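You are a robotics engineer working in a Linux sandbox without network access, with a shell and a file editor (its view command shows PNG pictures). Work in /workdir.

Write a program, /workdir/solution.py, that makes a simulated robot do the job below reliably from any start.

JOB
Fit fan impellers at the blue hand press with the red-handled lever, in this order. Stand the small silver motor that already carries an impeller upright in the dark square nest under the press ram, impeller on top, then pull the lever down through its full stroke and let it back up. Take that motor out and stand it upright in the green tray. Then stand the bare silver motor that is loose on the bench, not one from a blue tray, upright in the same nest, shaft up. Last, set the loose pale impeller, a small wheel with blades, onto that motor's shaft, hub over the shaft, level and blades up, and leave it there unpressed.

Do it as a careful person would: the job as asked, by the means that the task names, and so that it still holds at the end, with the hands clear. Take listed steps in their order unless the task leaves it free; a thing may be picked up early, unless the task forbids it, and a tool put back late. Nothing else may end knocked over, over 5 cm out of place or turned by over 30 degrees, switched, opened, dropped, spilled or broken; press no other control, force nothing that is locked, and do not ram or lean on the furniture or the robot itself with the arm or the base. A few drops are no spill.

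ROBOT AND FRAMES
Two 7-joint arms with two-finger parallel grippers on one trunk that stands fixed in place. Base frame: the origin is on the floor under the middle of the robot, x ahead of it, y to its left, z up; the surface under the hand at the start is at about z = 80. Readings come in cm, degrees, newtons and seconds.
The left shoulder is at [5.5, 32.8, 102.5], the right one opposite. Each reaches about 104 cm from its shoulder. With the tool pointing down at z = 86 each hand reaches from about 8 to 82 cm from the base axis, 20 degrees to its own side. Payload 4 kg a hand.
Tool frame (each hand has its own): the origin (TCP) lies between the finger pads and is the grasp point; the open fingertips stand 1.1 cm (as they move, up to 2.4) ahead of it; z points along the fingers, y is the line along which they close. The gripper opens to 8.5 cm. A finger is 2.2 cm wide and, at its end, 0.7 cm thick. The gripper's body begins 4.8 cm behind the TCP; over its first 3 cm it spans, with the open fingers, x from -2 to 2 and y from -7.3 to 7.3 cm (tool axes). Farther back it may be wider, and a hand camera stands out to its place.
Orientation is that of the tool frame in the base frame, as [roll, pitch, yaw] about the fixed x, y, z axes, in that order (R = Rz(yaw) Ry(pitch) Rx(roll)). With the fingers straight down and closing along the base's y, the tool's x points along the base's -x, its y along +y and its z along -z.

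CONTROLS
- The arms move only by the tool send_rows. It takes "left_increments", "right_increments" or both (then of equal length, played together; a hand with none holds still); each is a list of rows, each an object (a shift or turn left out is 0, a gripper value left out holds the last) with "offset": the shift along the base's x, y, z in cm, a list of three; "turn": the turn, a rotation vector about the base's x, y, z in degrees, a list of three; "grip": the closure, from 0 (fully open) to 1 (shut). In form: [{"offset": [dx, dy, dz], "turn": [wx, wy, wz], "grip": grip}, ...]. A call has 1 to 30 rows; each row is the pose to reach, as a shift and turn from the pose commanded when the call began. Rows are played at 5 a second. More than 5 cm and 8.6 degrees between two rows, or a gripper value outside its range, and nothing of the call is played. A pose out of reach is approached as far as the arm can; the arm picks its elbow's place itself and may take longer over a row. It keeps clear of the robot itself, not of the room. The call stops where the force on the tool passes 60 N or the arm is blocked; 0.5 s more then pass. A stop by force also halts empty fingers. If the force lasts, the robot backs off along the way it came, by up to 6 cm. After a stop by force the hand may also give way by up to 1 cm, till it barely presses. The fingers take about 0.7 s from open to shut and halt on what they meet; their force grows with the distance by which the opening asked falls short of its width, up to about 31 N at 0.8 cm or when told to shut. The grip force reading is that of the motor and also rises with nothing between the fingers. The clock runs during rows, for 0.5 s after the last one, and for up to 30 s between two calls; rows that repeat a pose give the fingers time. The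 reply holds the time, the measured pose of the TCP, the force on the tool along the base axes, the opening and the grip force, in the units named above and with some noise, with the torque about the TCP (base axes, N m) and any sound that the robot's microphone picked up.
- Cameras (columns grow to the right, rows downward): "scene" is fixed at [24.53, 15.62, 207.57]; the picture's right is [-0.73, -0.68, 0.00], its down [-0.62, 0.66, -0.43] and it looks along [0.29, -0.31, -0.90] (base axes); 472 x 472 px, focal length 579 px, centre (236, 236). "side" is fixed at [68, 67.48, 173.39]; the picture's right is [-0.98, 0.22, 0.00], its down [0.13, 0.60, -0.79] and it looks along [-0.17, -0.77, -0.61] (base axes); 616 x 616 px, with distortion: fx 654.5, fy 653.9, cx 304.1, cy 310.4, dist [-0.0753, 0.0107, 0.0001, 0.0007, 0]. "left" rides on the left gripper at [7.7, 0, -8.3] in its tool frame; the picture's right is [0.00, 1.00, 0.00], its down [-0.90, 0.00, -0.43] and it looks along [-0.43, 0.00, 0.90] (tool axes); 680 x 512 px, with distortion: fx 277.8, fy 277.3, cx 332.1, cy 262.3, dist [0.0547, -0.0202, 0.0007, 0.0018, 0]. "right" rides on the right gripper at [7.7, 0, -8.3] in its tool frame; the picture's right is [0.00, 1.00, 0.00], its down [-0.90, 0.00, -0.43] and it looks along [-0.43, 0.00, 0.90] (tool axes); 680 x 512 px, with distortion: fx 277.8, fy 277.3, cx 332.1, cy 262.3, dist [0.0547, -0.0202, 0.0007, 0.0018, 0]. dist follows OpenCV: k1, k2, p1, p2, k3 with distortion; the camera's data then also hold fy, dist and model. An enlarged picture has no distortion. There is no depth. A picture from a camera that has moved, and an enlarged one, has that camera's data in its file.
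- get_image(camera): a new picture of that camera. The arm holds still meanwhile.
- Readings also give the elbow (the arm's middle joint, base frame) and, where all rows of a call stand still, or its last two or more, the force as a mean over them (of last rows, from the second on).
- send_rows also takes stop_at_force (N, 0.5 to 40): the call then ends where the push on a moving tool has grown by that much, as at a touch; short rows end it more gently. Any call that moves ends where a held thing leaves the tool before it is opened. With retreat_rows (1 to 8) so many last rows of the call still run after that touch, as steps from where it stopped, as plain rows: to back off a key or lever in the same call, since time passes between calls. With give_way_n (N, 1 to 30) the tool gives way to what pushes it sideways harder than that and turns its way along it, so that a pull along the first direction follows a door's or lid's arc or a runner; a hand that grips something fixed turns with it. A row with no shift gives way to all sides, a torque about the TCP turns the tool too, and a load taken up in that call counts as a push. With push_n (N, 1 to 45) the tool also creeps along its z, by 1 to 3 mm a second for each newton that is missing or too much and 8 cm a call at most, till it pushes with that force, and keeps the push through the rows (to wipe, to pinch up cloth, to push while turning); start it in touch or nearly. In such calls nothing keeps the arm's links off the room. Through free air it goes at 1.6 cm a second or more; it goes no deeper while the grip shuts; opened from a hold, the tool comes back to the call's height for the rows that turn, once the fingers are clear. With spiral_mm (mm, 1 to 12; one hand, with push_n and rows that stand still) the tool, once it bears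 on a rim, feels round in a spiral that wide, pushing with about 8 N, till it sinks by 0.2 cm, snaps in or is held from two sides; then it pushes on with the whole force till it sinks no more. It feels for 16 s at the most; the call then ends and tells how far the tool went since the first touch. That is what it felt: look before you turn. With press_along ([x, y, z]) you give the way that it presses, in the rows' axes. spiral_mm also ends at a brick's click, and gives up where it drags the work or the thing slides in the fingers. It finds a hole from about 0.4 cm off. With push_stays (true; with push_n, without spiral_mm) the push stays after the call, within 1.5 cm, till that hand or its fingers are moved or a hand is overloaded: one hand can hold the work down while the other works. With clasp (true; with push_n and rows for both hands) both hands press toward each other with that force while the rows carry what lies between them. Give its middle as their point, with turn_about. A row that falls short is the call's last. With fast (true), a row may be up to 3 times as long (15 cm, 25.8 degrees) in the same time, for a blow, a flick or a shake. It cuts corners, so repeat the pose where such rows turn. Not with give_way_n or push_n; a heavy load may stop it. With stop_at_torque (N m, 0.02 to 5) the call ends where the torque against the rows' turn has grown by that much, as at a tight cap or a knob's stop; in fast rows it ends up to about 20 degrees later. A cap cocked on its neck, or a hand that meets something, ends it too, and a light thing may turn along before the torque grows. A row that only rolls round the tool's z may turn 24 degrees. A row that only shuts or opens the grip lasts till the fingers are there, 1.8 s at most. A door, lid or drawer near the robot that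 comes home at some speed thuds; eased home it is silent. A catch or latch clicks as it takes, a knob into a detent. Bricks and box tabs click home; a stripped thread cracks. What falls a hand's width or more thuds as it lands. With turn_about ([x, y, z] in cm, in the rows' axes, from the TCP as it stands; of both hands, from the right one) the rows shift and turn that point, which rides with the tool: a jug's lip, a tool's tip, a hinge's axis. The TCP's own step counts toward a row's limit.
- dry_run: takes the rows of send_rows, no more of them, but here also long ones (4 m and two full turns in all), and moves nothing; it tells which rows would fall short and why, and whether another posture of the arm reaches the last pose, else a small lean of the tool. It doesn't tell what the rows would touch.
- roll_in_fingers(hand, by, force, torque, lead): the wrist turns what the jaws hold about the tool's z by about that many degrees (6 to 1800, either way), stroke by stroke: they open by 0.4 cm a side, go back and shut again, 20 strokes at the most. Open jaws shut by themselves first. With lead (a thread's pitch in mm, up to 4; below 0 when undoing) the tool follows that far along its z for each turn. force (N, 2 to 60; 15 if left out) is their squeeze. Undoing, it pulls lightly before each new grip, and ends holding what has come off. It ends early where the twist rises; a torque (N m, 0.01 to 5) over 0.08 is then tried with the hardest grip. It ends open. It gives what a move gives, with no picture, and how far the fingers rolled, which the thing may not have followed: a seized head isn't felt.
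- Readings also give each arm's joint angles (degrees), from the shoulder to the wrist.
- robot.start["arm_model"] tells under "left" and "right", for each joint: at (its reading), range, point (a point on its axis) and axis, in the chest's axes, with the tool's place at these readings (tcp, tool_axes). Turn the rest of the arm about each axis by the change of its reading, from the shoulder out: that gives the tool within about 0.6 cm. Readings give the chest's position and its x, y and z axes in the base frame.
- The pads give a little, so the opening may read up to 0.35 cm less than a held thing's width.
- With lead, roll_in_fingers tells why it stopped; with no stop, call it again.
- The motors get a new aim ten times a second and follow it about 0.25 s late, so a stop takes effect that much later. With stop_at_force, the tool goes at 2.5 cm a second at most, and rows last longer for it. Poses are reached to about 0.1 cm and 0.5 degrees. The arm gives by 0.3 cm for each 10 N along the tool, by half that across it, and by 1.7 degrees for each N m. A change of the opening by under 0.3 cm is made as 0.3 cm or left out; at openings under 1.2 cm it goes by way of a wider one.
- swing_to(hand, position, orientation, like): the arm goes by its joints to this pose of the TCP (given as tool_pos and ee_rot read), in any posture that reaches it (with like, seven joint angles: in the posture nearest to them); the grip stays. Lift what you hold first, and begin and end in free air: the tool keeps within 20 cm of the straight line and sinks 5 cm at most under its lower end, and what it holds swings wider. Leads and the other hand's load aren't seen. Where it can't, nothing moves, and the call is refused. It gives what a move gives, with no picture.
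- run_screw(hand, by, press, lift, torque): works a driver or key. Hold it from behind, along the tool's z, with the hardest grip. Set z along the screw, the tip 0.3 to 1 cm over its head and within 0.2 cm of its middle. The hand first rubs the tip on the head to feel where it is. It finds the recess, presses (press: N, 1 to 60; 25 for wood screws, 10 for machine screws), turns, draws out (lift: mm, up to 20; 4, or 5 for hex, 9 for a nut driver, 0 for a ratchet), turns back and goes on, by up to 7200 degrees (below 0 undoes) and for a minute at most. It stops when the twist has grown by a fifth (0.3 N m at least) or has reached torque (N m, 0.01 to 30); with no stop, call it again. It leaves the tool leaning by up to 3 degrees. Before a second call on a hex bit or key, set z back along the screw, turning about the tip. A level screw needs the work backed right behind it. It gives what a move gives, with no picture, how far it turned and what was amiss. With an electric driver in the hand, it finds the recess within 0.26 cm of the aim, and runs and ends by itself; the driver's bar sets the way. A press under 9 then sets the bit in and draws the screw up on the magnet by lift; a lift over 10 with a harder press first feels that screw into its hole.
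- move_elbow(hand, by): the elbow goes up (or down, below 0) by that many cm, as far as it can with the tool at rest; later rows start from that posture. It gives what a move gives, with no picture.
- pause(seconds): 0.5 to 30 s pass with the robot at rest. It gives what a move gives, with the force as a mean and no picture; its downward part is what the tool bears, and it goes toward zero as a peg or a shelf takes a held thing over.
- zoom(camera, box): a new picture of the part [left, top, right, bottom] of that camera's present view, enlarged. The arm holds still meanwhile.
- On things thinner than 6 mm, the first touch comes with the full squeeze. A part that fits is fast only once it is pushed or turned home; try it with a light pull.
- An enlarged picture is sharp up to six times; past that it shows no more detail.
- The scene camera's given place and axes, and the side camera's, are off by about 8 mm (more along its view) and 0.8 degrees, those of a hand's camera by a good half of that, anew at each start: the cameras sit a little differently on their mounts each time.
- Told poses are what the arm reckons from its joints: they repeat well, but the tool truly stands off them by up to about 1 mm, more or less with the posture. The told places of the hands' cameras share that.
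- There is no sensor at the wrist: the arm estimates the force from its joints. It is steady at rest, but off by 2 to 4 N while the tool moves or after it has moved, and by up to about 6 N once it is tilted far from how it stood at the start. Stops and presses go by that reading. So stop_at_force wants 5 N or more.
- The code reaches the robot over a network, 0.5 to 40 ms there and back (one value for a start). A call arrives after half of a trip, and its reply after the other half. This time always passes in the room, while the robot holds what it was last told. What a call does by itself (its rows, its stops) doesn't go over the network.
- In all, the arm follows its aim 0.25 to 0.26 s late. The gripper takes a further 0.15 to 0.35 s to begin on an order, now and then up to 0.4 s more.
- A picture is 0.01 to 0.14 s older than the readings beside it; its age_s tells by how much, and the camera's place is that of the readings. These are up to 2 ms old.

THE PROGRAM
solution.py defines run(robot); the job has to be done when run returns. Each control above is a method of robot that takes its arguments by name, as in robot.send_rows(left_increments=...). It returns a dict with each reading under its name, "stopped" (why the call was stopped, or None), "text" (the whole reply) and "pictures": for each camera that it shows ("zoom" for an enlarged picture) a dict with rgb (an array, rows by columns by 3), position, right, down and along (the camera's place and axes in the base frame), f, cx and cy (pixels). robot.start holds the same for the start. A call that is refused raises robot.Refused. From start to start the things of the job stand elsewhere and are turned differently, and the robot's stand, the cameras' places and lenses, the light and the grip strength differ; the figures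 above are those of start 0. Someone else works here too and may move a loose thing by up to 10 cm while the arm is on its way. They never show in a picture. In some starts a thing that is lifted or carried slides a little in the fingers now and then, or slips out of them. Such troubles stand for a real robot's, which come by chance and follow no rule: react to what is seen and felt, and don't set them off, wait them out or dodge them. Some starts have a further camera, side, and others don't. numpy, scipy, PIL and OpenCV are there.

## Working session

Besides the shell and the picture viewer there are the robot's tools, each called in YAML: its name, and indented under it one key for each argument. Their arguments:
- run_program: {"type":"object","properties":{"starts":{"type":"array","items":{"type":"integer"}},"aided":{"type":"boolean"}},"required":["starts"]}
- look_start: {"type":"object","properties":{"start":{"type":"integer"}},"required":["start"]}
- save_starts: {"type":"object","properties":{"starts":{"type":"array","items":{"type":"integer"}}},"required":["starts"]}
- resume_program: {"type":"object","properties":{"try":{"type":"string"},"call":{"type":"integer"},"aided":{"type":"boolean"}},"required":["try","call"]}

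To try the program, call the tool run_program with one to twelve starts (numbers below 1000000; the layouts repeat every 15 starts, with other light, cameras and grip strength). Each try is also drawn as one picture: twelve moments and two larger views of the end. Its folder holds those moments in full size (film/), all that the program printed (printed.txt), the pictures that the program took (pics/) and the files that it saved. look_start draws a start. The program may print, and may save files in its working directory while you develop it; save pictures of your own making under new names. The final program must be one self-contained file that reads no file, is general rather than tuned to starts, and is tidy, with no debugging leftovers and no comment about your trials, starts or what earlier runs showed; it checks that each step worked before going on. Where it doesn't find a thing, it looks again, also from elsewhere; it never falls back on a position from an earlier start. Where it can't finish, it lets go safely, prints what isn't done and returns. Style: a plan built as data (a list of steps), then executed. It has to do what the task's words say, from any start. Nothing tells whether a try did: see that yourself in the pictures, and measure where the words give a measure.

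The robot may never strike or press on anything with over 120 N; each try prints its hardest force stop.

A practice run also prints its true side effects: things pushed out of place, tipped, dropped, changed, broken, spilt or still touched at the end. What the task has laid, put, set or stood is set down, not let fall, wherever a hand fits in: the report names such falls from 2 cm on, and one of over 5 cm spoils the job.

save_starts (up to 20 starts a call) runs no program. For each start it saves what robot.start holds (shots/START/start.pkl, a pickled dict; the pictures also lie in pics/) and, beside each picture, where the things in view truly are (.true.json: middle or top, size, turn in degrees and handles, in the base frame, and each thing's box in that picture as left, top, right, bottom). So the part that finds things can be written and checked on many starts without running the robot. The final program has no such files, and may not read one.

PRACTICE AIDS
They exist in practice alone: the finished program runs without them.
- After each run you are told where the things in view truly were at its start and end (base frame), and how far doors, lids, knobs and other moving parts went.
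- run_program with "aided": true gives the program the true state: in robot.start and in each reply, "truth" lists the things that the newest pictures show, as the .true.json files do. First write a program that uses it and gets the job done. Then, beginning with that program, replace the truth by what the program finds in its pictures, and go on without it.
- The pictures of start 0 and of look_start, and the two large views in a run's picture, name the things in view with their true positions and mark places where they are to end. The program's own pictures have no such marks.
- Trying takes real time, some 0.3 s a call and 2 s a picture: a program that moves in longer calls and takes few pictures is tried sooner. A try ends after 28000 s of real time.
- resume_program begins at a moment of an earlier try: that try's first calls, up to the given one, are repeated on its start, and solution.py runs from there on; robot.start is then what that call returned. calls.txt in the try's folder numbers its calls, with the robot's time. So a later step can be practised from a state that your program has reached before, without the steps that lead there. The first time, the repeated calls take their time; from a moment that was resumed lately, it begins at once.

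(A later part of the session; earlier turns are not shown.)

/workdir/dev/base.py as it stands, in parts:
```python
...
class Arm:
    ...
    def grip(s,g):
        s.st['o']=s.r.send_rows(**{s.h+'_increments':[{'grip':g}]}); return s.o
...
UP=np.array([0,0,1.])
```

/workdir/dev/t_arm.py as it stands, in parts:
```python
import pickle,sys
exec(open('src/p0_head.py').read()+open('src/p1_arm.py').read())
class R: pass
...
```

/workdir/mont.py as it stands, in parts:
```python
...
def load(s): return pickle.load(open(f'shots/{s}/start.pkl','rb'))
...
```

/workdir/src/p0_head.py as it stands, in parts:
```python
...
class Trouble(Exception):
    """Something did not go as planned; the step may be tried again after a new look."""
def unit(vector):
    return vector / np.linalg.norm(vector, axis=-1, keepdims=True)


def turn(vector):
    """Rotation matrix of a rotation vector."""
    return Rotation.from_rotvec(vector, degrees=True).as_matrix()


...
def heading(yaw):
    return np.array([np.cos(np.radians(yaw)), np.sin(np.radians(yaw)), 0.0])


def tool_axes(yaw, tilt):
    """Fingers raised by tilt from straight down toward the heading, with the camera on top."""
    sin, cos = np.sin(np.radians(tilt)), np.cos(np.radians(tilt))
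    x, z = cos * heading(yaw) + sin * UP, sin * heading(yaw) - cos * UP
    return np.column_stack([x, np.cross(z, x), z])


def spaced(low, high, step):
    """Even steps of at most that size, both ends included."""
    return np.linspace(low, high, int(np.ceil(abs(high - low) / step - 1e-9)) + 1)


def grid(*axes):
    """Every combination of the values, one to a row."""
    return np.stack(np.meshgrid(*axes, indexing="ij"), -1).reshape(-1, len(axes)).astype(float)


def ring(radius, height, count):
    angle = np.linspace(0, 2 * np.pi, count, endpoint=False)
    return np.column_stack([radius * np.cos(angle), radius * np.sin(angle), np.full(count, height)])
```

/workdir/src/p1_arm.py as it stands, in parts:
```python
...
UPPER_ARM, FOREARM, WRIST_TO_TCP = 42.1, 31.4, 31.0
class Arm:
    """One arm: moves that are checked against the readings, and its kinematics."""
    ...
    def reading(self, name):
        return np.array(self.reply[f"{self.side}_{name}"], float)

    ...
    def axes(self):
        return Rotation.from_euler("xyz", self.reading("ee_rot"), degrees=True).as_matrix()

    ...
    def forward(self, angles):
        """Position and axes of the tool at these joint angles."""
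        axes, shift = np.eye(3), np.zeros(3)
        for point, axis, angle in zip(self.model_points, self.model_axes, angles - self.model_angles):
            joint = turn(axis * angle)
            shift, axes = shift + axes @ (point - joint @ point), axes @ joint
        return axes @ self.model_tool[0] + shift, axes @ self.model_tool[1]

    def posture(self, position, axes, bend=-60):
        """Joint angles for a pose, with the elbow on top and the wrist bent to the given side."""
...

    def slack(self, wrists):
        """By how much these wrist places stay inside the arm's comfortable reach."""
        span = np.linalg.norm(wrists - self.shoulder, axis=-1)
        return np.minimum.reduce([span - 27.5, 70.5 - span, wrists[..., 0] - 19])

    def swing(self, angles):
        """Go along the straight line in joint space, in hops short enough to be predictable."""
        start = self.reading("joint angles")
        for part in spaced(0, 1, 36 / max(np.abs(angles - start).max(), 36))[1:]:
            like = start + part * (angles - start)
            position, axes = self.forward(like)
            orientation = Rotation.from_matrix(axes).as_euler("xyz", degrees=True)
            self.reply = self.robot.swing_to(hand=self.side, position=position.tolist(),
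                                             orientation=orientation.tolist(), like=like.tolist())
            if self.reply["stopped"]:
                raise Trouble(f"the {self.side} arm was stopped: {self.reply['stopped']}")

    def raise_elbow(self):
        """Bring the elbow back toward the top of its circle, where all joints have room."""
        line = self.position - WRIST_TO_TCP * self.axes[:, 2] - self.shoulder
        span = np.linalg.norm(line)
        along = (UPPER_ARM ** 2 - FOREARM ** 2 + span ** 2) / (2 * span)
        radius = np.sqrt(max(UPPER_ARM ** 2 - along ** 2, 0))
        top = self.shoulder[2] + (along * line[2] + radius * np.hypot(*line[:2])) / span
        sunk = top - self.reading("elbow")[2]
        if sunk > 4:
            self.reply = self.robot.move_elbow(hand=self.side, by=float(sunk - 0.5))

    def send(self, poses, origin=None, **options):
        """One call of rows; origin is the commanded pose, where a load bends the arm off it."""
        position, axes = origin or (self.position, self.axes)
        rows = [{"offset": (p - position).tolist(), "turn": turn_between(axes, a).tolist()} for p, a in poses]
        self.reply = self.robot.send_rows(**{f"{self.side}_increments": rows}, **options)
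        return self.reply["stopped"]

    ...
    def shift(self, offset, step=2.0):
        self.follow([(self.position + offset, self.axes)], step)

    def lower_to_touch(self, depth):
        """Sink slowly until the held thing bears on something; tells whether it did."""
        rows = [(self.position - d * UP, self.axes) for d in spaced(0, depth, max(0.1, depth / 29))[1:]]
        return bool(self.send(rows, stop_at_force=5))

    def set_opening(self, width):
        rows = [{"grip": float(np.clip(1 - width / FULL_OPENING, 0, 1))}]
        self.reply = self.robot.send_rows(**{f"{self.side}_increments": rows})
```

```bash
cd /workdir; python3 - <<'E'
import re
s=open('src/p1_arm.py').read()
old=s[s.index("    def slack(self, wrists):"):s.index("    def swing(self, angles):")]
new='''    def elbow_on_top(self, wrists):
        """The highest elbow for these wrist places, where all joints have the most room."""
        line = wrists - self.shoulder
        span = np.linalg.norm(line, axis=-1, keepdims=True)
        line = line / span
        along = (UPPER_ARM ** 2 - FOREARM ** 2 + span ** 2) / (2 * span)
        across = np.sqrt(np.maximum(UPPER_ARM ** 2 - along ** 2, 0))
        return self.shoulder + along * line + across * unit(UP - line[..., 2:] * line)

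    def slack(self, positions, pointing):
        """About how many cm these tool poses keep from the arm's limits and a straight wrist."""
        wrists = positions - WRIST_TO_TCP * pointing
        span = np.linalg.norm(wrists - self.shoulder, axis=-1)
        forearm = unit(wrists - self.elbow_on_top(wrists))
        bend = np.degrees(np.arccos(np.clip(np.sum(forearm * pointing, -1), -1, 1)))
        sideways = np.sum(unit((wrists - self.shoulder)[..., :2]) * unit(pointing[..., :2]), -1)
        return np.minimum.reduce([span - 27, 70.5 - span, wrists[..., 0] - 19,
                                  (bend - 13) / 2, (105 - bend) / 2, 20 * (sideways + 0.7)])

'''
s=s.replace(old,new)
old=s[s.index("    def raise_elbow(self):"):s.index("    def send(self, poses")]
new='''    def raise_elbow(self):
        top = self.elbow_on_top(self.position - WRIST_TO_TCP * self.axes[:, 2])
        sunk = top[2] - self.reading("elbow")[2]
        if sunk > 3:
            self.reply = self.robot.move_elbow(hand=self.side, by=float(sunk - 0.5))

'''
s=s.replace(old,new)
open('src/p1_arm.py','w').write(s)
E
cat > src/p2_parts.py <<'E'
# -------------------------------------------------------------------------------------- the parts

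@dataclass(frozen=True)
class Grip:
    """How a part is taken: the hand's tilt, the TCP's place from the part's foot, the openings."""
    tilt: float
    back: float
    up: float
    opening: float
    width: float

    def tool(self, spots):
        """Hand poses (x, y, z, yaw) for a part whose foot and approach are given in the same form."""
        spots = np.asarray(spots, float)
        yaw = np.radians(spots[..., 3])
        return spots + np.stack([-self.back * np.cos(yaw), -self.back * np.sin(yaw), self.up + 0 * yaw, 0 * yaw], -1)


@dataclass(frozen=True)
class Kind:
    """A loose part: its bulk as stacked cylinders (radius, bottom, top) and its grips, best first."""
    name: str
    bulk: tuple
    grips: tuple


MOTOR_RADIUS, MOTOR_BODY, SHAFT_TIP = 1.4, 3.8, 5.3
WHEEL_RADIUS, WHEEL_HEIGHT = 2.6, 1.55
WHEEL_LOOSE, WHEEL_HOME = 4.7, 4.2  # height of the impeller's underside on its motor, before and after pressing

FITTED = Kind("motor with impeller", ((MOTOR_RADIUS, 0, WHEEL_HOME), (WHEEL_RADIUS, WHEEL_HOME, 6.3)),
              (Grip(70, 1.35, 2.7, 6.4, 2.8), Grip(66, 0.6, 6.2, 7.0, 5.2)))
BARE = Kind("bare motor", ((MOTOR_RADIUS, 0, SHAFT_TIP),), (Grip(70, 1.1, 2.75, 5.4, 2.8),))
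WHEEL = Kind("impeller", ((WHEEL_RADIUS, 0, WHEEL_HEIGHT),), (Grip(66, 0.7, 2.05, 7.0, 5.2),))

# The press, from the middle of the nest's floor: x toward its column, y to the left.
NEST_HEIGHT, NEST_HALF, NEST_OUTER, NEST_RIM = 3.8, 2.1, 2.6, 0.6
PLATE = (-6.3, 15.0, -7.5, 7.5, -0.8)  # front, back, right, left, top
PRESS_STANDING = (PLATE, (6.5, 15.0, -3.7, 3.7, 40.0))
PRESS_HANGING = ((-1.5, 1.5, -1.5, 1.5, 11.3), (-3.2, 12.0, -3.7, 3.7, 16.5), (0.5, 12.0, -8.0, 0.0, 18.5))
LEVER_PIVOT, LEVER_REST, LEVER_STROKE, LEVER_GRIP = np.array([3.0, -6.0, 21.1]), 72.9, 100.0, 19.5

TRAY_HALF, TRAY_WALL, TRAY_HEIGHT, TRAY_FLOOR = np.array([12.0, 8.5]), 0.6, 3.0, 0.4


@dataclass
class Pose:
    """Where a thing is: its origin (a part's foot, the nest's floor, under the tray's middle) and axes."""
    at: np.ndarray
    axes: np.ndarray

    def place(self, points):
        return self.at + np.asarray(points, float) @ self.axes.T

    @property
    def yaw(self):
        return np.degrees(np.arctan2(self.axes[1, 0], self.axes[0, 0]))

    @property
    def lean(self):
        return np.degrees(np.arccos(np.clip(self.axes[2, 2], -1, 1)))


def standing(at, yaw=0.0):
    return Pose(np.array(at, float), turn(yaw * UP))


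def rectangle(front, back, right, left, height=0.0):
    return np.array([[front, right, height], [back, right, height], [back, left, height], [front, left, height]])


def tray_walls(height):
    (x, y), wall = TRAY_HALF, TRAY_WALL
    return [rectangle(*wall_box, height) for wall_box in
            ((-x, x, -y, wall - y), (-x, x, y - wall, y), (-x, wall - x, -y, y), (x - wall, x, -y, y))]


def pad_tip(opening):
    """How far the fingertips stand ahead of the TCP; they swing forward as they close."""
    return np.sqrt(32.5 - (opening / 2 - 0.6) ** 2) - 3.28


E
cat > src/p4_plan.py <<'E'
# ------------------------------------------------------------------------------- finding the way

CELL = 0.25
MAP_CORNER, MAP_SHAPE = np.array([-10.0, -80.0]), (480, 720)
MARGINS = (1.5, 1.0, 0.6, 0.25)


def hand_cloud(tilt, opening, held=None, grip=None):
    """Points on the hand and on what it holds, from the TCP: ahead, to the left, up."""
    tip, inner, knuckle = pad_tip(opening), opening / 2, 4.6 + 0.32 * opening
    points = [grid([-1.1, 1.1], [inner, inner + 0.75], spaced(tip - 3.75, tip, 1.0))]
    for z in spaced(tip - 3.2, -7.8, 1.0):
        outer = np.interp(-z, [3.2 - tip, 4.8], [inner + 1.4, knuckle])
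        points.append(grid([-1.95 if z < -3 else -1.35], spaced(0 if z < -4.8 else inner, outer, 1.2), [z]))
    for z in np.r_[spaced(-7.8, -20, 1.3), -23, -27, -31, -35]:
        around = np.radians(spaced(0, 90, 22.5))
        radius = 3.8 if z > -12.5 else 4.7
        points.append(np.column_stack([-radius * np.cos(around), radius * np.sin(around), np.full(5, z)]))
    points.append(grid([-5.4], [0, 1.3, 2.6], spaced(-12.2, -8.5, 1.3)))
    points += [grid([6.4, 9.8], [0, 1.5], [-11.4, -8.2]), grid([7.6], [0, 4.5], [-15, -12.6])]
    points = np.vstack(points)
    points = np.unique(np.vstack([points, points * [1, -1, 1]]), axis=0) @ tool_axes(0, tilt).T
    if held:
        body = [ring(radius, z, 12) for radius, bottom, top in held.bulk for z in (bottom, top)]
        points = np.vstack([points, np.vstack(body) + [grip.back, 0, -grip.up]])
    return points


class Room:
    """Maps of how high things stand on the bench and how low they hang over it."""

    def __init__(self, scene, without=None):
        self.level = scene.level
        self.floor = np.full(MAP_SHAPE, -np.inf, np.float32)
        self.ceiling = np.full(MAP_SHAPE, np.inf, np.float32)
        self.grown = {}
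        solids = [scene.press.place(rectangle(*box)) for box in PRESS_STANDING]
        solids += [scene.press.place(rectangle(-NEST_OUTER, NEST_OUTER, -NEST_OUTER, NEST_OUTER, NEST_RIM))]
        solids += [scene.tray.place(wall) for wall in tray_walls(TRAY_HEIGHT)]
        for kind, pose in scene.parts.items():
            if kind is not without:
                solids += [pose.place(np.vstack([ring(radius, z, 16) for z in (bottom, top)]))
                           for radius, bottom, top in kind.bulk]
        for solid in sorted(solids, key=lambda points: points[:, 2].max()):
            self.draw(self.floor, solid, solid[:, 2].max())
        for box in reversed(PRESS_HANGING):
            solid = scene.press.place(rectangle(*box))
            self.draw(self.ceiling, solid, solid[0, 2])
        self.floor[scene.clutter] = self.level + 40

    @staticmethod
    def draw(chart, points, height):
        cells = np.round(16 * (points[:, :2] - MAP_CORNER) / CELL).astype(np.int32)
        cv2.fillConvexPoly(chart, cv2.convexHull(cells[:, ::-1].copy()), float(height), shift=4)

    def limits(self, poses, cloud, margin):
        """Lowest and highest TCP height at each pose that keeps this far beside everything."""
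        if margin not in self.grown:
            disc = cv2.getStructuringElement(cv2.MORPH_ELLIPSE, (2 * round(margin / CELL) + 1,) * 2)
            self.grown[margin] = cv2.dilate(self.floor, disc), cv2.erode(self.ceiling, disc)
        floor, ceiling = self.grown[margin]
        yaw = np.radians(poses[..., 3:]).astype(np.float32)
        ahead, left, up = cloud.T.astype(np.float32)
        cells = ((poses[..., :2] - MAP_CORNER) / CELL + 0.5).astype(np.float32)
        row = cells[..., :1] + (np.cos(yaw) * ahead - np.sin(yaw) * left) / CELL
        column = cells[..., 1:] + (np.sin(yaw) * ahead + np.cos(yaw) * left) / CELL
        cell = (np.clip(row, 0, MAP_SHAPE[0] - 1).astype(np.int32) * MAP_SHAPE[1]
                + np.clip(column, 0, MAP_SHAPE[1] - 1).astype(np.int32))
        return (floor.ravel()[cell] - up).max(-1), (ceiling.ravel()[cell] - up).min(-1)

    def clearance(self, poses, cloud, rise):
        """The widest margin with which the hand can stand at each pose and rise from it; 0 if none."""
        best = np.zeros(len(poses))
        for margin in reversed(MARGINS):
            low, high = self.limits(poses, cloud, margin)
            best[(low + min(margin, 0.5) <= poses[:, 2]) & (poses[:, 2] + rise + 0.5 <= high)] = margin
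        return best


def pointing(yaw, tilt):
    yaw, tilt = np.broadcast_arrays(np.radians(yaw), np.radians(tilt))
    return np.stack([np.sin(tilt) * np.cos(yaw), np.sin(tilt) * np.sin(yaw), -np.cos(tilt)], -1)


def route(arm, room, start, goal, cloud, tilt, lowest):
    """A curve of poses (x, y, z, yaw) from over the start to over the goal, short and low.

    Carrying low keeps a slip from becoming a fall. Curves with two free control points are
    compared; each gets the least height that clears what is under the hand.
    """
    def curves(controls, count):
        t = np.linspace(0, 1, count)[:, None]
        return (start + t * (goal - start) + 3 * t * (1 - t) ** 2 * controls[:, :1]
                + 3 * t ** 2 * (1 - t) * controls[:, 1:])

    def lifted(paths, margin):
        low, high = room.limits(paths, cloud, margin)
        low = ndimage.maximum_filter1d(np.maximum(low + 1.0, lowest), 2, axis=1)
        steps = np.linalg.norm(np.diff(paths, axis=1) * [1, 1, 0, 0.2], axis=-1)
        along = np.cumsum(np.pad(steps, ((0, 0), (1, 0))), axis=1)
        paths[..., 2] = (low[:, None] - np.abs(along[:, None] - along[..., None])).max(-1)
        slack = arm.slack(paths[..., :3], pointing(paths[..., 3], tilt))
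        cost = np.sum(steps * (1 + 0.7 * (paths[:, 1:, 2] - lowest) + np.maximum(2 - slack[:, 1:], 0)), axis=1)
        allowed = min(0, *arm.slack(np.array([start[:3], goal[:3]]), pointing([start[3], goal[3]], tilt)) - 1)
        blocked = (paths[..., 2] > np.minimum(high - 0.5, lowest + 20)) | (slack < allowed)
        return np.where(blocked.any(axis=1), np.inf, cost)

    random = np.random.default_rng(0)
    for margin in MARGINS:
        controls = random.normal(size=(300, 2, 4)) * [20, 20, 0, 40] * np.linspace(0, 1, 300)[:, None, None]
        costs = lifted(curves(controls, 24), margin)
        nearby = controls[costs.argmin()] + random.normal(size=(100, 2, 4)) * [3, 3, 0, 8]
        controls, costs = np.vstack([controls, nearby]), np.r_[costs, lifted(curves(nearby, 24), margin)]
        paths = curves(controls[np.argsort(costs)[:12]], 100)
        costs = lifted(paths, margin)
        if np.isfinite(costs.min()):
            return paths[costs.argmin()]
    return None


E
```

```text
(no output)
```

```bash
cd /workdir; python3 - <<'E'
s=open('src/p2_parts.py').read()
old=s[s.index("@dataclass(frozen=True)\nclass Kind:"):s.index("# The press, from")]
new='''@dataclass(frozen=True)
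class Kind:
    """A loose part: its bulk as cylinders (radius, bottom, top), its impeller's height, its grips."""
    name: str
    bulk: tuple
    wheel: float | None
    grips: tuple


MOTOR_RADIUS, MOTOR_BODY, SHAFT_TIP = 1.4, 3.8, 5.3
WHEEL_RADIUS, WHEEL_HEIGHT = 2.6, 1.55
BY_THE_BODY = Grip(tilt=70, back=1.35, up=2.7, opening=6.4, width=2.8)

FITTED = Kind("motor with the loose impeller", ((MOTOR_RADIUS, 0, 4.7), (WHEEL_RADIUS, 4.7, 6.3)), 4.7, (BY_THE_BODY,))
PRESSED = Kind("pressed motor", ((MOTOR_RADIUS, 0, 4.2), (WHEEL_RADIUS, 4.2, 5.8)), 4.2,
               (BY_THE_BODY, Grip(tilt=66, back=0.7, up=6.25, opening=7.0, width=5.2)))
BARE = Kind("bare motor", ((MOTOR_RADIUS, 0, SHAFT_TIP),), None,
            (Grip(tilt=70, back=1.1, up=2.75, opening=5.4, width=2.8),))
WHEEL = Kind("impeller", ((WHEEL_RADIUS, 0, WHEEL_HEIGHT),), 0.0,
             (Grip(tilt=66, back=0.7, up=2.05, opening=7.0, width=5.2),))

'''
s=s.replace(old,new); open('src/p2_parts.py','w').write(s)
s=open('src/p4_plan.py').read()
s=s.replace('''        return np.where(blocked.any(axis=1), np.inf, cost)''','''        return np.where(blocked.any(axis=1) | (goal[2] > high[:, -1]), np.inf, cost)''')
s=s.replace('''for radius, bottom, top in held.bulk for z in (bottom, top)]
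        points''','''for radius, bottom, top in held.bulk for z in (bottom - sag, top)]
        points''').replace("def hand_cloud(tilt, opening, held=None, grip=None):","def hand_cloud(tilt, opening, held=None, grip=None, sag=0.0):")
open('src/p4_plan.py','w').write(s)
E
cat > src/p5_job.py <<'E'
# ---------------------------------------------------------------------------------------- the job

HOVER, CARRY_GAP, TRAVEL_HEIGHT = 6.8, 1.7, 10.0


class Nest:
    """A place for a part: the spots (x, y, z, approach) it offers and whether a part sits in it."""
    standoff = 0.0

    def spots(self, scene):
        return grid(*scene.press.at[:, None], scene.press.yaw + spaced(-35, 35, 5))

    def holds(self, scene, pose):
        offset = pose.at - scene.press.at
        return np.hypot(*offset[:2]) < 0.45 and abs(offset[2]) < 0.3 and pose.lean < 5

    def renew(self, scene, spot):
        return spot


class Tray:
    standoff = 0.0

    def spots(self, scene):
        reach = TRAY_HALF - TRAY_WALL - 3.2
        feet = scene.tray.place(grid(spaced(-reach[0], reach[0], 1.4), spaced(-reach[1], reach[1], 1.6), [TRAY_FLOOR]))
        return np.vstack([grid(*foot[:, None], spaced(-130, 40, 7.5)) for foot in feet])

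    def holds(self, scene, pose):
        inside = (pose.at - scene.tray.at) @ scene.tray.axes
        return np.all(np.abs(inside[:2]) < TRAY_HALF - TRAY_WALL - 1.2) and inside[2] < 1.0 and pose.lean < 6

    def renew(self, scene, spot):
        before = scene.tray
        scene.measure_tray()
        return spot if np.linalg.norm(scene.tray.at - before.at) < 0.6 else None


class Shaft:
    standoff = 5.5

    def spots(self, scene):
        return grid(*scene.parts[BARE].place([0, 0, SHAFT_TIP])[:, None], scene.press.yaw + spaced(-8, 8, 4))

    def holds(self, scene, pose):
        offset = pose.at - scene.parts[BARE].place([0, 0, SHAFT_TIP])
        return np.hypot(*offset[:2]) < 0.3 and abs(offset[2]) < 0.4 and pose.lean < 6

    def renew(self, scene, spot):
        scene.measure_shaft()
        return np.r_[self.spots(scene)[0, :3], spot[3]]


class Job:
    def __init__(self, robot):
        self.robot = robot
        self.arm = Arm(robot, "left")
        self.scene = Scene(robot, self.arm)

    # Moving about

    @property
    def here(self):
        return np.r_[self.arm.position, self.arm.yaw]

    def follow(self, path, tilts, step):
        """Go along planned poses at an even pace, with a short rest at the corners of the ends."""
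        lengths = np.linalg.norm(np.diff(path, axis=0) * [1, 1, 1, 0.45], axis=1)
        along = np.r_[0, np.cumsum(lengths)]
        table = np.column_stack([path, np.linspace(*tilts, len(path))])
        marks = np.r_[0, spaced(0, along[-1], step), along[-1]]
        rows = np.column_stack([np.interp(marks, along, column) for column in table.T])
        self.arm.follow([(row[:3], tool_axes(*row[3:])) for row in rows], 1.05 * step)

    def travel(self, goal, tilt, opening):
        """Take the empty hand to a pose (x, y, z, yaw), over the loose things and round the tall ones."""
        tilt_now = np.degrees(np.arccos(-self.arm.axes[2, 2]))
        if np.abs(self.here - goal).max() > 0.3 or abs(tilt_now - tilt) > 1:
            cloud = hand_cloud(max(tilt, tilt_now), self.arm.opening)
            path = route(self.arm, Room(self.scene), self.here, goal, cloud, tilt, self.scene.level + TRAVEL_HEIGHT)
            if path is None:
                raise Trouble("no free way for the hand")
            self.follow(np.vstack([self.here, path, goal]), (tilt_now, tilt), 3.5)
        self.arm.raise_elbow()
        if abs(self.arm.opening - opening) > 0.3:
            self.arm.set_opening(opening)

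    def get_ready(self):
        """Turn the right arm aside and bring the left one into its working posture."""
        other = Arm(self.robot, "right")
        angles = other.reading("joint angles")
        wanted = -70 * np.sign(other.model_axes[0, 2])
        first = np.clip(angles[0] + wanted, *(other.limits[0] + [6, -6])) - angles[0]
        angles[0] += first
        angles[2] += (wanted - first) * np.sign(other.model_axes[0, 2] * other.model_axes[2, 2])
        other.swing(angles)
        self.arm.reply = other.reply
        self.arm.swing(self.arm.posture(np.array([48.0, -4.0, self.scene.level + 19]), tool_axes(-45, 70)))

    # Taking and setting down

    def rate(self, room, grip, poses, rise):
        """A cost for each hand pose: low with room round the fingers and the arm far from its limits."""
        aim = pointing(poses[:, 3], grip.tilt)
        slack = np.minimum(self.arm.slack(poses[:, :3], aim), self.arm.slack(poses[:, :3] + rise * UP, aim))
        clearance = room.clearance(poses, hand_cloud(grip.tilt, grip.opening), rise)
        cost = 15 / np.maximum(clearance, 0.01) + 2.5 * np.maximum(5 - slack, 0)
        return np.where((clearance > 0) & (slack > 0), cost, np.inf)

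    def carrying_way(self, kind, grip, start, spot, place):
        goal = grip.tool(spot) - place.standoff * np.r_[heading(spot[3]), 0] + [0, 0, 0.8, 0]
        cloud = hand_cloud(grip.tilt, grip.width, kind, grip, sag=CARRY_GAP - 1)
        path = route(self.arm, Room(self.scene, without=kind), start, goal, cloud, grip.tilt,
                     self.scene.level + grip.up + CARRY_GAP)
        if path is not None and path[-1, 2] < goal[2]:
            path[:, 2] = np.maximum(path[:, 2], goal[2] - np.linalg.norm(path[:, :2] - goal[:2], axis=1))
        return path

    def choose(self, kind, place):
        """The grip, the direction to take the part from, and the spot to set it on."""
        room = Room(self.scene, without=kind)
        takes = grid(*self.scene.parts[kind].at[:, None], spaced(-135, 70, 5))
        spots = place.spots(self.scene)
        for grip in kind.grips:
            gap = (takes[:, None] - spots) * [0.3, 0.3, 0, 0.12]
            costs = (self.rate(room, grip, grip.tool(takes), HOVER)[:, None] + np.linalg.norm(gap, axis=-1)
                     + self.rate(room, grip, grip.tool(spots), 1.0 if place.standoff else HOVER))
            for _ in range(5):
                take, spot = np.unravel_index(costs.argmin(), costs.shape)
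                if not np.isfinite(costs[take, spot]):
                    break
                if self.carrying_way(kind, grip, grip.tool(takes[take]), spots[spot], place) is not None:
                    return grip, takes[take, 3], spots[spot]
                costs[np.ix_(np.abs(takes[:, 3] - takes[take, 3]) < 20, np.abs(spots[:, 3] - spots[spot, 3]) < 20)] = np.inf
        raise Trouble(f"no free way to take the {kind.name} and set it down")

    def take(self, kind, place):
        """Hover over the part until what is seen there agrees with the plan, then grip it."""
        for _ in range(5):
            grip, yaw, spot = self.choose(kind, place)
            planned = self.scene.parts[kind].at
            self.travel(grip.tool(np.r_[planned + HOVER * UP, yaw]), grip.tilt, grip.opening)
            if self.scene.check_around(kind) and np.linalg.norm(self.scene.parts[kind].at - planned) < 0.5:
                break
            if kind not in self.scene.parts:
                raise Trouble(f"the {kind.name} is not where it was")
        else:
            raise Trouble(f"the {kind.name} does not stay put")
        position, axes = grip.tool(np.r_[self.scene.parts[kind].at, yaw])[:3], tool_axes(yaw, grip.tilt)
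        self.arm.follow([(position + (HOVER - 1) * UP, axes)], 1.0)
        if self.arm.send([(position + height * UP, axes) for height in spaced(HOVER - 1.4, 0, 0.45)], stop_at_force=9):
            raise Trouble("the fingers met something on their way down")
        self.arm.set_opening(0)
        if abs(self.arm.opening - grip.width + 0.15) > 0.45:
            raise Trouble(f"the fingers did not close on the {kind.name}")
        return grip, spot

    def in_hand(self, kind, grip):
        """The pose of the held part, as the hand's camera shows it."""
        if abs(self.arm.opening - grip.width + 0.15) > 0.6:
            raise Trouble(f"the {kind.name} has left the fingers")
        return self.scene.measure_held(kind, grip)

    def set_down(self, kind, grip, spot):
        """Level the held part, bring its foot over the spot and lower it until it bears."""
        for _ in range(4):
            held = self.in_hand(kind, grip)
            lean = np.cross(held.axes[:, 2], UP) * np.degrees(1)
            axes = turn(lean) @ self.arm.axes if 1.5 < held.lean < 6 else self.arm.axes
            arm = axes @ self.arm.axes.T @ (self.arm.position - held.at)
            height = max(held.at[2] - spot[2], 0)
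            low = 0.35 + kind.bulk[0][0] * np.sin(np.radians(held.lean))
            if np.hypot(*(held.at - spot[:3])[:2]) < 0.03 and height < low + 0.2:
                break
            self.arm.follow([(spot[:3] + arm + height * UP, axes), (spot[:3] + arm + low * UP, axes)], 0.8)
        if not self.arm.lower_to_touch(low + 0.8):
            raise Trouble(f"the {kind.name} met nothing to stand on")
        self.arm.set_opening(grip.opening)

    def put(self, kind, place):
        """Move a part to a place, and look that it sits there."""
        self.scene.require(kind)
        if not place.holds(self.scene, self.scene.parts[kind]):
            grip, spot = self.take(kind, place)
            path = self.carrying_way(kind, grip, self.here, spot, place)
            if path is None:
                raise Trouble("no free way to carry the part")
            self.follow(np.vstack([self.here, path]), (grip.tilt, grip.tilt), 1.8)
            spot = place.renew(self.scene, spot)
            if spot is None:
                raise Trouble("the place has been moved")
            self.set_down(kind, grip, spot)
            self.scene.parts[kind] = standing(spot[:3])
            if place.standoff:
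                self.arm.shift(2.0 * UP, 0.5)
                self.arm.shift(-7 * heading(spot[3]))
            else:
                self.arm.shift(HOVER * UP, 1.0)
        self.scene.check_around(kind)
        if kind not in self.scene.parts or not place.holds(self.scene, self.scene.parts[kind]):
            raise Trouble(f"the {kind.name} does not sit right")

    # The lever

    def lever_pose(self, angle, aim):
        """The hand as a fork round the handle, pointing along aim, with the lever pulled by that angle."""
        elevation = np.radians(LEVER_REST + angle)
        handle = self.scene.press.axes @ [np.cos(elevation), 0, np.sin(elevation)]
        closing = unit(np.cross(aim, handle))
        position = self.scene.press.place(LEVER_PIVOT) + LEVER_GRIP * handle - 0.5 * aim
        return position, np.column_stack([np.cross(closing, aim), closing, aim])

    def lever_angle(self, aim):
        x, _, z = (self.arm.position + 0.5 * aim - self.scene.press.at) @ self.scene.press.axes - LEVER_PIVOT
        return np.degrees(np.arctan2(z, x)) % 360 - LEVER_REST

    def pull_lever(self):
        """Pull the lever to its stop with the fingers loosely round the handle, and guide it back."""
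        def slack(yaw):
            aim = pointing(yaw, 80)
            positions = [self.lever_pose(angle, aim)[0] for angle in (0, 35, 70, 106)]
            return self.arm.slack(np.array(positions + [positions[0] - 21 * aim]), aim).min()

        yaw = max(self.scene.press.yaw + spaced(-30, -60, 5), key=slack)
        aim = pointing(yaw, 80)
        position, axes = self.lever_pose(0, aim)
        self.travel(np.r_[position - 21 * aim, yaw], 80, 6.5)
        self.arm.follow([(position - 7 * aim, axes)], 2.5)
        if self.arm.send([(position - gap * aim, axes) for gap in spaced(6.5, 0, 0.5)], stop_at_force=10):
            raise Trouble("the fingers met something beside the handle")
        self.arm.set_opening(3.4)

        def sweep(first, last):
            poses = [self.lever_pose(angle, aim) for angle in spaced(first, last, 3)[1:]]
            return self.arm.send(poses, origin=self.lever_pose(first, aim))

        angle, reached, at_stop = 0, 0, False
        for goal in [87, *range(96, 120, 3)]:
            if sweep(angle, goal):
                angle = self.lever_angle(aim)
                break
            gained, angle, reached = self.lever_angle(aim) - reached, goal, self.lever_angle(aim)
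            force = np.linalg.norm(self.arm.reading("force"))
            print("   lever", goal, round(reached, 1), round(force), self.scene.lever_truth())
            at_stop = reached > LEVER_STROKE - 1.5 and gained < 1.2 or reached > LEVER_STROKE + 2.5
            if at_stop or force > 48:
                break
        sweep(angle, 80)
        sweep(80, 0)
        self.arm.set_opening(6.5)
        self.arm.follow([(position - 7 * aim, axes), (position - 21 * aim, tool_axes(yaw, 80))], 2.5)
        if reached < LEVER_STROKE - 1.5:
            raise Trouble("the lever did not go through its stroke")
        self.scene.parts[PRESSED] = self.scene.parts.pop(FITTED)

    def stand_clear(self):
        self.arm.shift(-6 * heading(self.arm.yaw) + 3 * UP)


E
cat > dev/aided_scene.py <<'E'
class Scene:
    """truth stand-in"""
    NAMES={'motor with loose impeller':(FITTED,PRESSED),'untested small motor':(BARE,),'unchecked impeller':(WHEEL,)}
    def __init__(s,robot,arm):
        s.robot,s.arm=robot,arm; s.level=80.; s.parts={}; s.clutter=np.zeros(MAP_SHAPE,bool); s.log=[]
        s.take(robot.start['truth'])
        N=s.press.at
        for (x0,x1,y0,y1) in [(-5,20,-41,-25),(-2,20,-62,-41)]:
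            a=((N[:2]+[x0,y0]-MAP_CORNER)/CELL).astype(int); b=((N[:2]+[x1,y1]-MAP_CORNER)/CELL).astype(int)
            s.clutter[a[0]:b[0],max(a[1],0):b[1]]=True
    def take(s,truth,tag=''):
        seen=[]
        for t in truth:
            n=t['name']
            if n=='arbor press nest': s.press=standing(t['top'],t['yaw']+90)
            if n=='arbor press lever': s.lever=t['now']
            if n=='passed tray' and 'centre' in t:
                p=standing(t['centre'][:2]+[80],t['yaw'])
                if hasattr(s,'tray') and np.linalg.norm(p.at-s.tray.at)>.3: print('   TRAY MOVED',s.tray.at,p.at,tag)
                s.tray=p
            if n in s.NAMES:
                k=s.NAMES[n][-1] if s.NAMES[n][-1] in s.parts else s.NAMES[n][0]
                h=.78 if k is WHEEL else 2.65
                p=standing(np.array(t['centre'])-h*UP)
                if t['tilt']>0:
                    R=turn(t['tilt']*np.cross(UP,heading(s.arm.yaw))); p=Pose(np.array(t['centre'])-h*R[:,2],R)
                if k in s.parts and np.linalg.norm(p.at-s.parts[k].at)>.3 and tag!='held': print('   MOVED',k.name,s.parts[k].at.round(1),p.at.round(1),t['tilt'],tag)
                s.parts[k]=p; seen.append(k)
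        return seen
    def pic(s,tag,at=None,r=4.5):
        o=s.robot.get_image(camera='left') if at is None else None
        if o is None:
            c=s.arm.position+s.arm.axes@[7.7,0,-8.3]; d=s.arm.axes.T@(at-c); z=d@[-.43,0,.9]
            u,v=332+278*d[1]/z,262+278*(d@[-.9,0,-.43])/z; h=r*278/z; w=h*680/512
            o=s.robot.zoom(camera='left',box=[float(np.clip(u-w,0,680)),float(np.clip(v-h,0,512)),float(np.clip(u+w,0,680)),float(np.clip(v+h,0,512))])
        import json
        p=list(o['pictures'].values())[0]
        s.log.append(dict(tag=tag,truth=o['truth'],cx=p['cx'],position=list(p['position']),tcp=list(s.arm.position),axes=s.arm.axes.tolist(),opening=s.arm.opening))
        json.dump(s.log,open('log.json','w'))
        return s.take(o['truth'],tag)
    def require(s,k): pass
    def check_around(s,k):
        s.pic('wide'); s.pic('hover',s.parts[k].place([0,0,k.bulk[-1][2]-1.2])); s.take(s.robot.get_image(camera='scene')['truth'],'scene'); return True
    def measure_tray(s): s.pic('held')
    def measure_shaft(s): s.pic('held',s.parts[BARE].place([0,0,4]),3)
    def measure_held(s,k,g):
        at=s.arm.position+g.back*heading(s.arm.yaw)-g.up*UP
        s.pic('held',at+(k.bulk[-1][2]-1.2)*UP); p=s.parts[k]
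        d=(p.at-at)@turn(s.arm.yaw*UP)
        if np.abs(d).max()>.2 or p.lean>1: print('   SLID',k.name,d.round(2),p.lean)
        if k is not WHEEL and np.abs(d).max()<.12: return Pose(at,p.axes)
        return p
    def lever_truth(s):
        s.take(s.robot.get_image(camera='scene')['truth']); return s.lever

E
cat > dev/aided_run.py <<'E'
def run(robot):
    job=Job(robot)
    _call=job.arm.send
    def send(*a,**k):
        r=_call(*a,**k); t=job.arm.reply['text']
        if 'heard' in t or 'out of reach' in t: print('   >>',job.arm.reply['time'],[l[:80] for l in t.split('\n') if 'heard' in l or 'out of reach' in l])
        q=job.arm.reading('joint angles'); qs.append(q)
        return r
    qs=[]; job.arm.send=send
    try:
        job.scene.robot.zoom(camera='left',box=[150,250,530,512])
        job.get_ready(); job.scene.pic('survey'); robot.get_image(camera='scene')
        for name,f in [('A',lambda:job.put(FITTED,Nest())),('lever',job.pull_lever),('tray',lambda:job.put(PRESSED,Tray())),('B',lambda:job.put(BARE,Nest())),('I',lambda:job.put(WHEEL,Shaft())),('clear',job.stand_clear)]:
            f(); print(name,'ok',job.arm.reply['time'],round(job.arm.yaw),np.min(qs,0).round().astype(int).tolist(),np.max(qs,0).round().astype(int).tolist()); qs.clear(); qs.append(job.arm.reading('joint angles'))
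    except Trouble as e:
        print('TROUBLE',e,job.arm.reply['time'],job.here.round(1),job.arm.reading('joint angles')); job.scene.pic('after'); job.scene.take(robot.get_image(camera='scene')['truth'],'scene')
E
cat src/p0_head.py src/p1_arm.py src/p2_parts.py src/p4_plan.py dev/aided_scene.py src/p5_job.py dev/aided_run.py > solution.py
cat > dev/t_plan.py <<'E'
import pickle,sys,time,json,glob
exec(open('solution.py').read())
class R: pass
for s in range(15):
    r=R(); r.start=pickle.load(open(f'shots/{s}/start.pkl','rb'))
    r.start['truth']=[t for f in glob.glob(f'shots/{s}/pics/*.true.json') for t in json.load(open(f))['things']]
    j=Job(r); out=[]; t0=time.time()
    for k,pl in [(FITTED,Nest()),(PRESSED,Tray()),(BARE,Nest()),(WHEEL,Shaft())]:
        if k is PRESSED: j.scene.parts[k]=j.scene.parts.pop(FITTED)
        try: g,yaw,spot=j.choose(k,pl)
        except Trouble as e: out.append(str(e)); break
        room=Room(j.scene,k); tk=g.tool(np.r_[j.scene.parts[k].at,yaw])
        p=j.carrying_way(k,g,tk,spot,pl); c=room.clearance(np.array([tk,g.tool(spot)]),hand_cloud(g.tilt,g.opening),1)
        L=np.linalg.norm(np.diff(p[:,:3],axis=0),axis=1); h=p[1:,2]-g.up-80
        out.append(f'{k.name[:4]} g{g.up:.0f} {yaw:.0f}>{spot[3]:.0f} c{c[0]}/{c[1]} L{L.sum():.0f} hi{L[h>2.5].sum():.0f} mx{h.max():.1f}')
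        j.scene.parts[k]=standing(spot[:3])
    print(s,' | '.join(out),round(time.time()-t0,1))
E
python3 dev/t_plan.py
```

```text
0 moto g3 -10>-10 c1.5/0.6 L13 hi13 mx6.1 | pres g3 -80>-78 c0.6/1.0 L64 hi40 mx6.1 | bare g3 -110>-35 c0.6/0.25 L32 hi12 mx6.1 | impe g2 -75>-8 c1.5/0.6 L32 hi11 mx10.8 0.9
1 moto g3 -70>-10 c1.5/0.6 L16 hi14 mx6.1 | pres g3 -80>-63 c0.6/1.0 L53 hi47 mx6.1 | bare g3 -65>-35 c1.5/0.25 L18 hi11 mx6.1 | impe g2 -85>-8 c1.5/0.6 L29 hi11 mx10.8 0.9
2 moto g3 5>5 c1.5/0.6 L16 hi13 mx6.1 | pres g3 -80>-71 c0.6/1.0 L61 hi37 mx6.1 | no free way to take the bare motor and set it down 0.4
3 moto g3 25>10 c1.5/0.6 L18 hi13 mx6.1 | pres g3 -90>-108 c0.6/1.0 L55 hi37 mx6.1 | bare g3 50>35 c1.5/0.25 L29 hi12 mx6.1 | impe g2 -75>-8 c1.5/0.6 L24 hi11 mx10.8 0.7
4 moto g3 30>10 c1.5/0.6 L23 hi14 mx6.1 | pres g3 -80>-56 c0.6/1.0 L55 hi41 mx6.1 | bare g3 -65>-35 c1.0/0.25 L32 hi13 mx6.1 | impe g2 30>8 c1.5/0.6 L19 hi12 mx10.8 0.8
5 moto g3 40>10 c1.5/0.6 L17 hi13 mx6.1 | pres g3 -80>-86 c0.6/1.0 L52 hi30 mx6.1 | bare g3 -85>-35 c1.5/0.25 L33 hi11 mx6.1 | impe g2 -90>-8 c1.5/0.6 L23 hi11 mx10.8 0.9
6 moto g3 15>10 c1.5/0.6 L16 hi13 mx6.1 | pres g3 -90>-93 c0.6/1.0 L68 hi41 mx6.1 | bare g3 45>35 c1.5/0.25 L27 hi12 mx6.1 | impe g2 -45>-8 c1.5/0.6 L34 hi12 mx10.8 0.7
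7 moto g3 10>10 c1.5/0.6 L16 hi13 mx6.1 | pres g3 -80>-56 c0.6/1.0 L51 hi27 mx6.1 | bare g3 -30>-30 c1.5/0.25 L19 hi14 mx6.1 | impe g2 -75>-8 c1.5/0.6 L26 hi11 mx10.8 0.7
8 moto g3 30>10 c1.5/0.6 L30 hi13 mx6.1 | pres g3 -10>-41 c0.6/1.0 L50 hi28 mx6.1 | bare g3 -45>-35 c1.5/0.25 L23 hi13 mx6.1 | impe g2 -65>-8 c1.5/0.6 L29 hi11 mx10.8 0.8
9 moto g3 -10>-10 c1.5/0.6 L20 hi14 mx6.1 | pres g3 -10>-34 c0.6/1.0 L58 hi41 mx6.1 | bare g3 60>35 c1.5/0.25 L22 hi12 mx6.1 | impe g2 35>8 c1.5/0.6 L25 hi12 mx10.8 0.8
10 moto g3 20>10 c1.5/0.6 L16 hi13 mx6.1 | pres g3 -80>-71 c0.6/0.25 L63 hi29 mx6.1 | bare g3 -90>-35 c1.5/0.25 L41 hi12 mx6.1 | impe g2 -20>-8 c1.5/0.6 L30 hi12 mx10.8 0.9
11 moto g3 -50>-10 c1.5/0.6 L26 hi15 mx6.1 | pres g3 -80>-63 c0.6/1.0 L49 hi36 mx6.1 | bare g3 20>20 c1.5/0.25 L18 hi13 mx6.1 | impe g2 -85>-8 c1.5/0.6 L28 hi11 mx10.8 0.7
12 moto g3 40>10 c1.5/0.6 L25 hi13 mx6.1 | pres g3 -80>-63 c0.6/1.0 L59 hi33 mx6.1 | bare g3 -45>-35 c1.5/0.25 L30 hi13 mx6.1 | impe g2 -80>-8 c1.5/0.6 L33 hi12 mx10.8 0.8
13 moto g3 0>0 c1.0/0.6 L9 hi9 mx6.1 | pres g3 -10>-12 c0.6/1.0 L48 hi41 mx6.1 | bare g3 -40>-35 c1.5/0.25 L22 hi12 mx6.1 | impe g2 0>0 c1.5/0.6 L28 hi12 mx10.8 0.8
14 moto g3 50>10 c1.5/0.6 L20 hi13 mx6.1 | pres g3 -10>-12 c0.6/1.0 L47 hi30 mx6.1 | bare g3 25>25 c1.5/0.25 L32 hi12 mx6.1 | impe g2 0>0 c1.5/0.6 L36 hi13 mx10.8 0.6
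```

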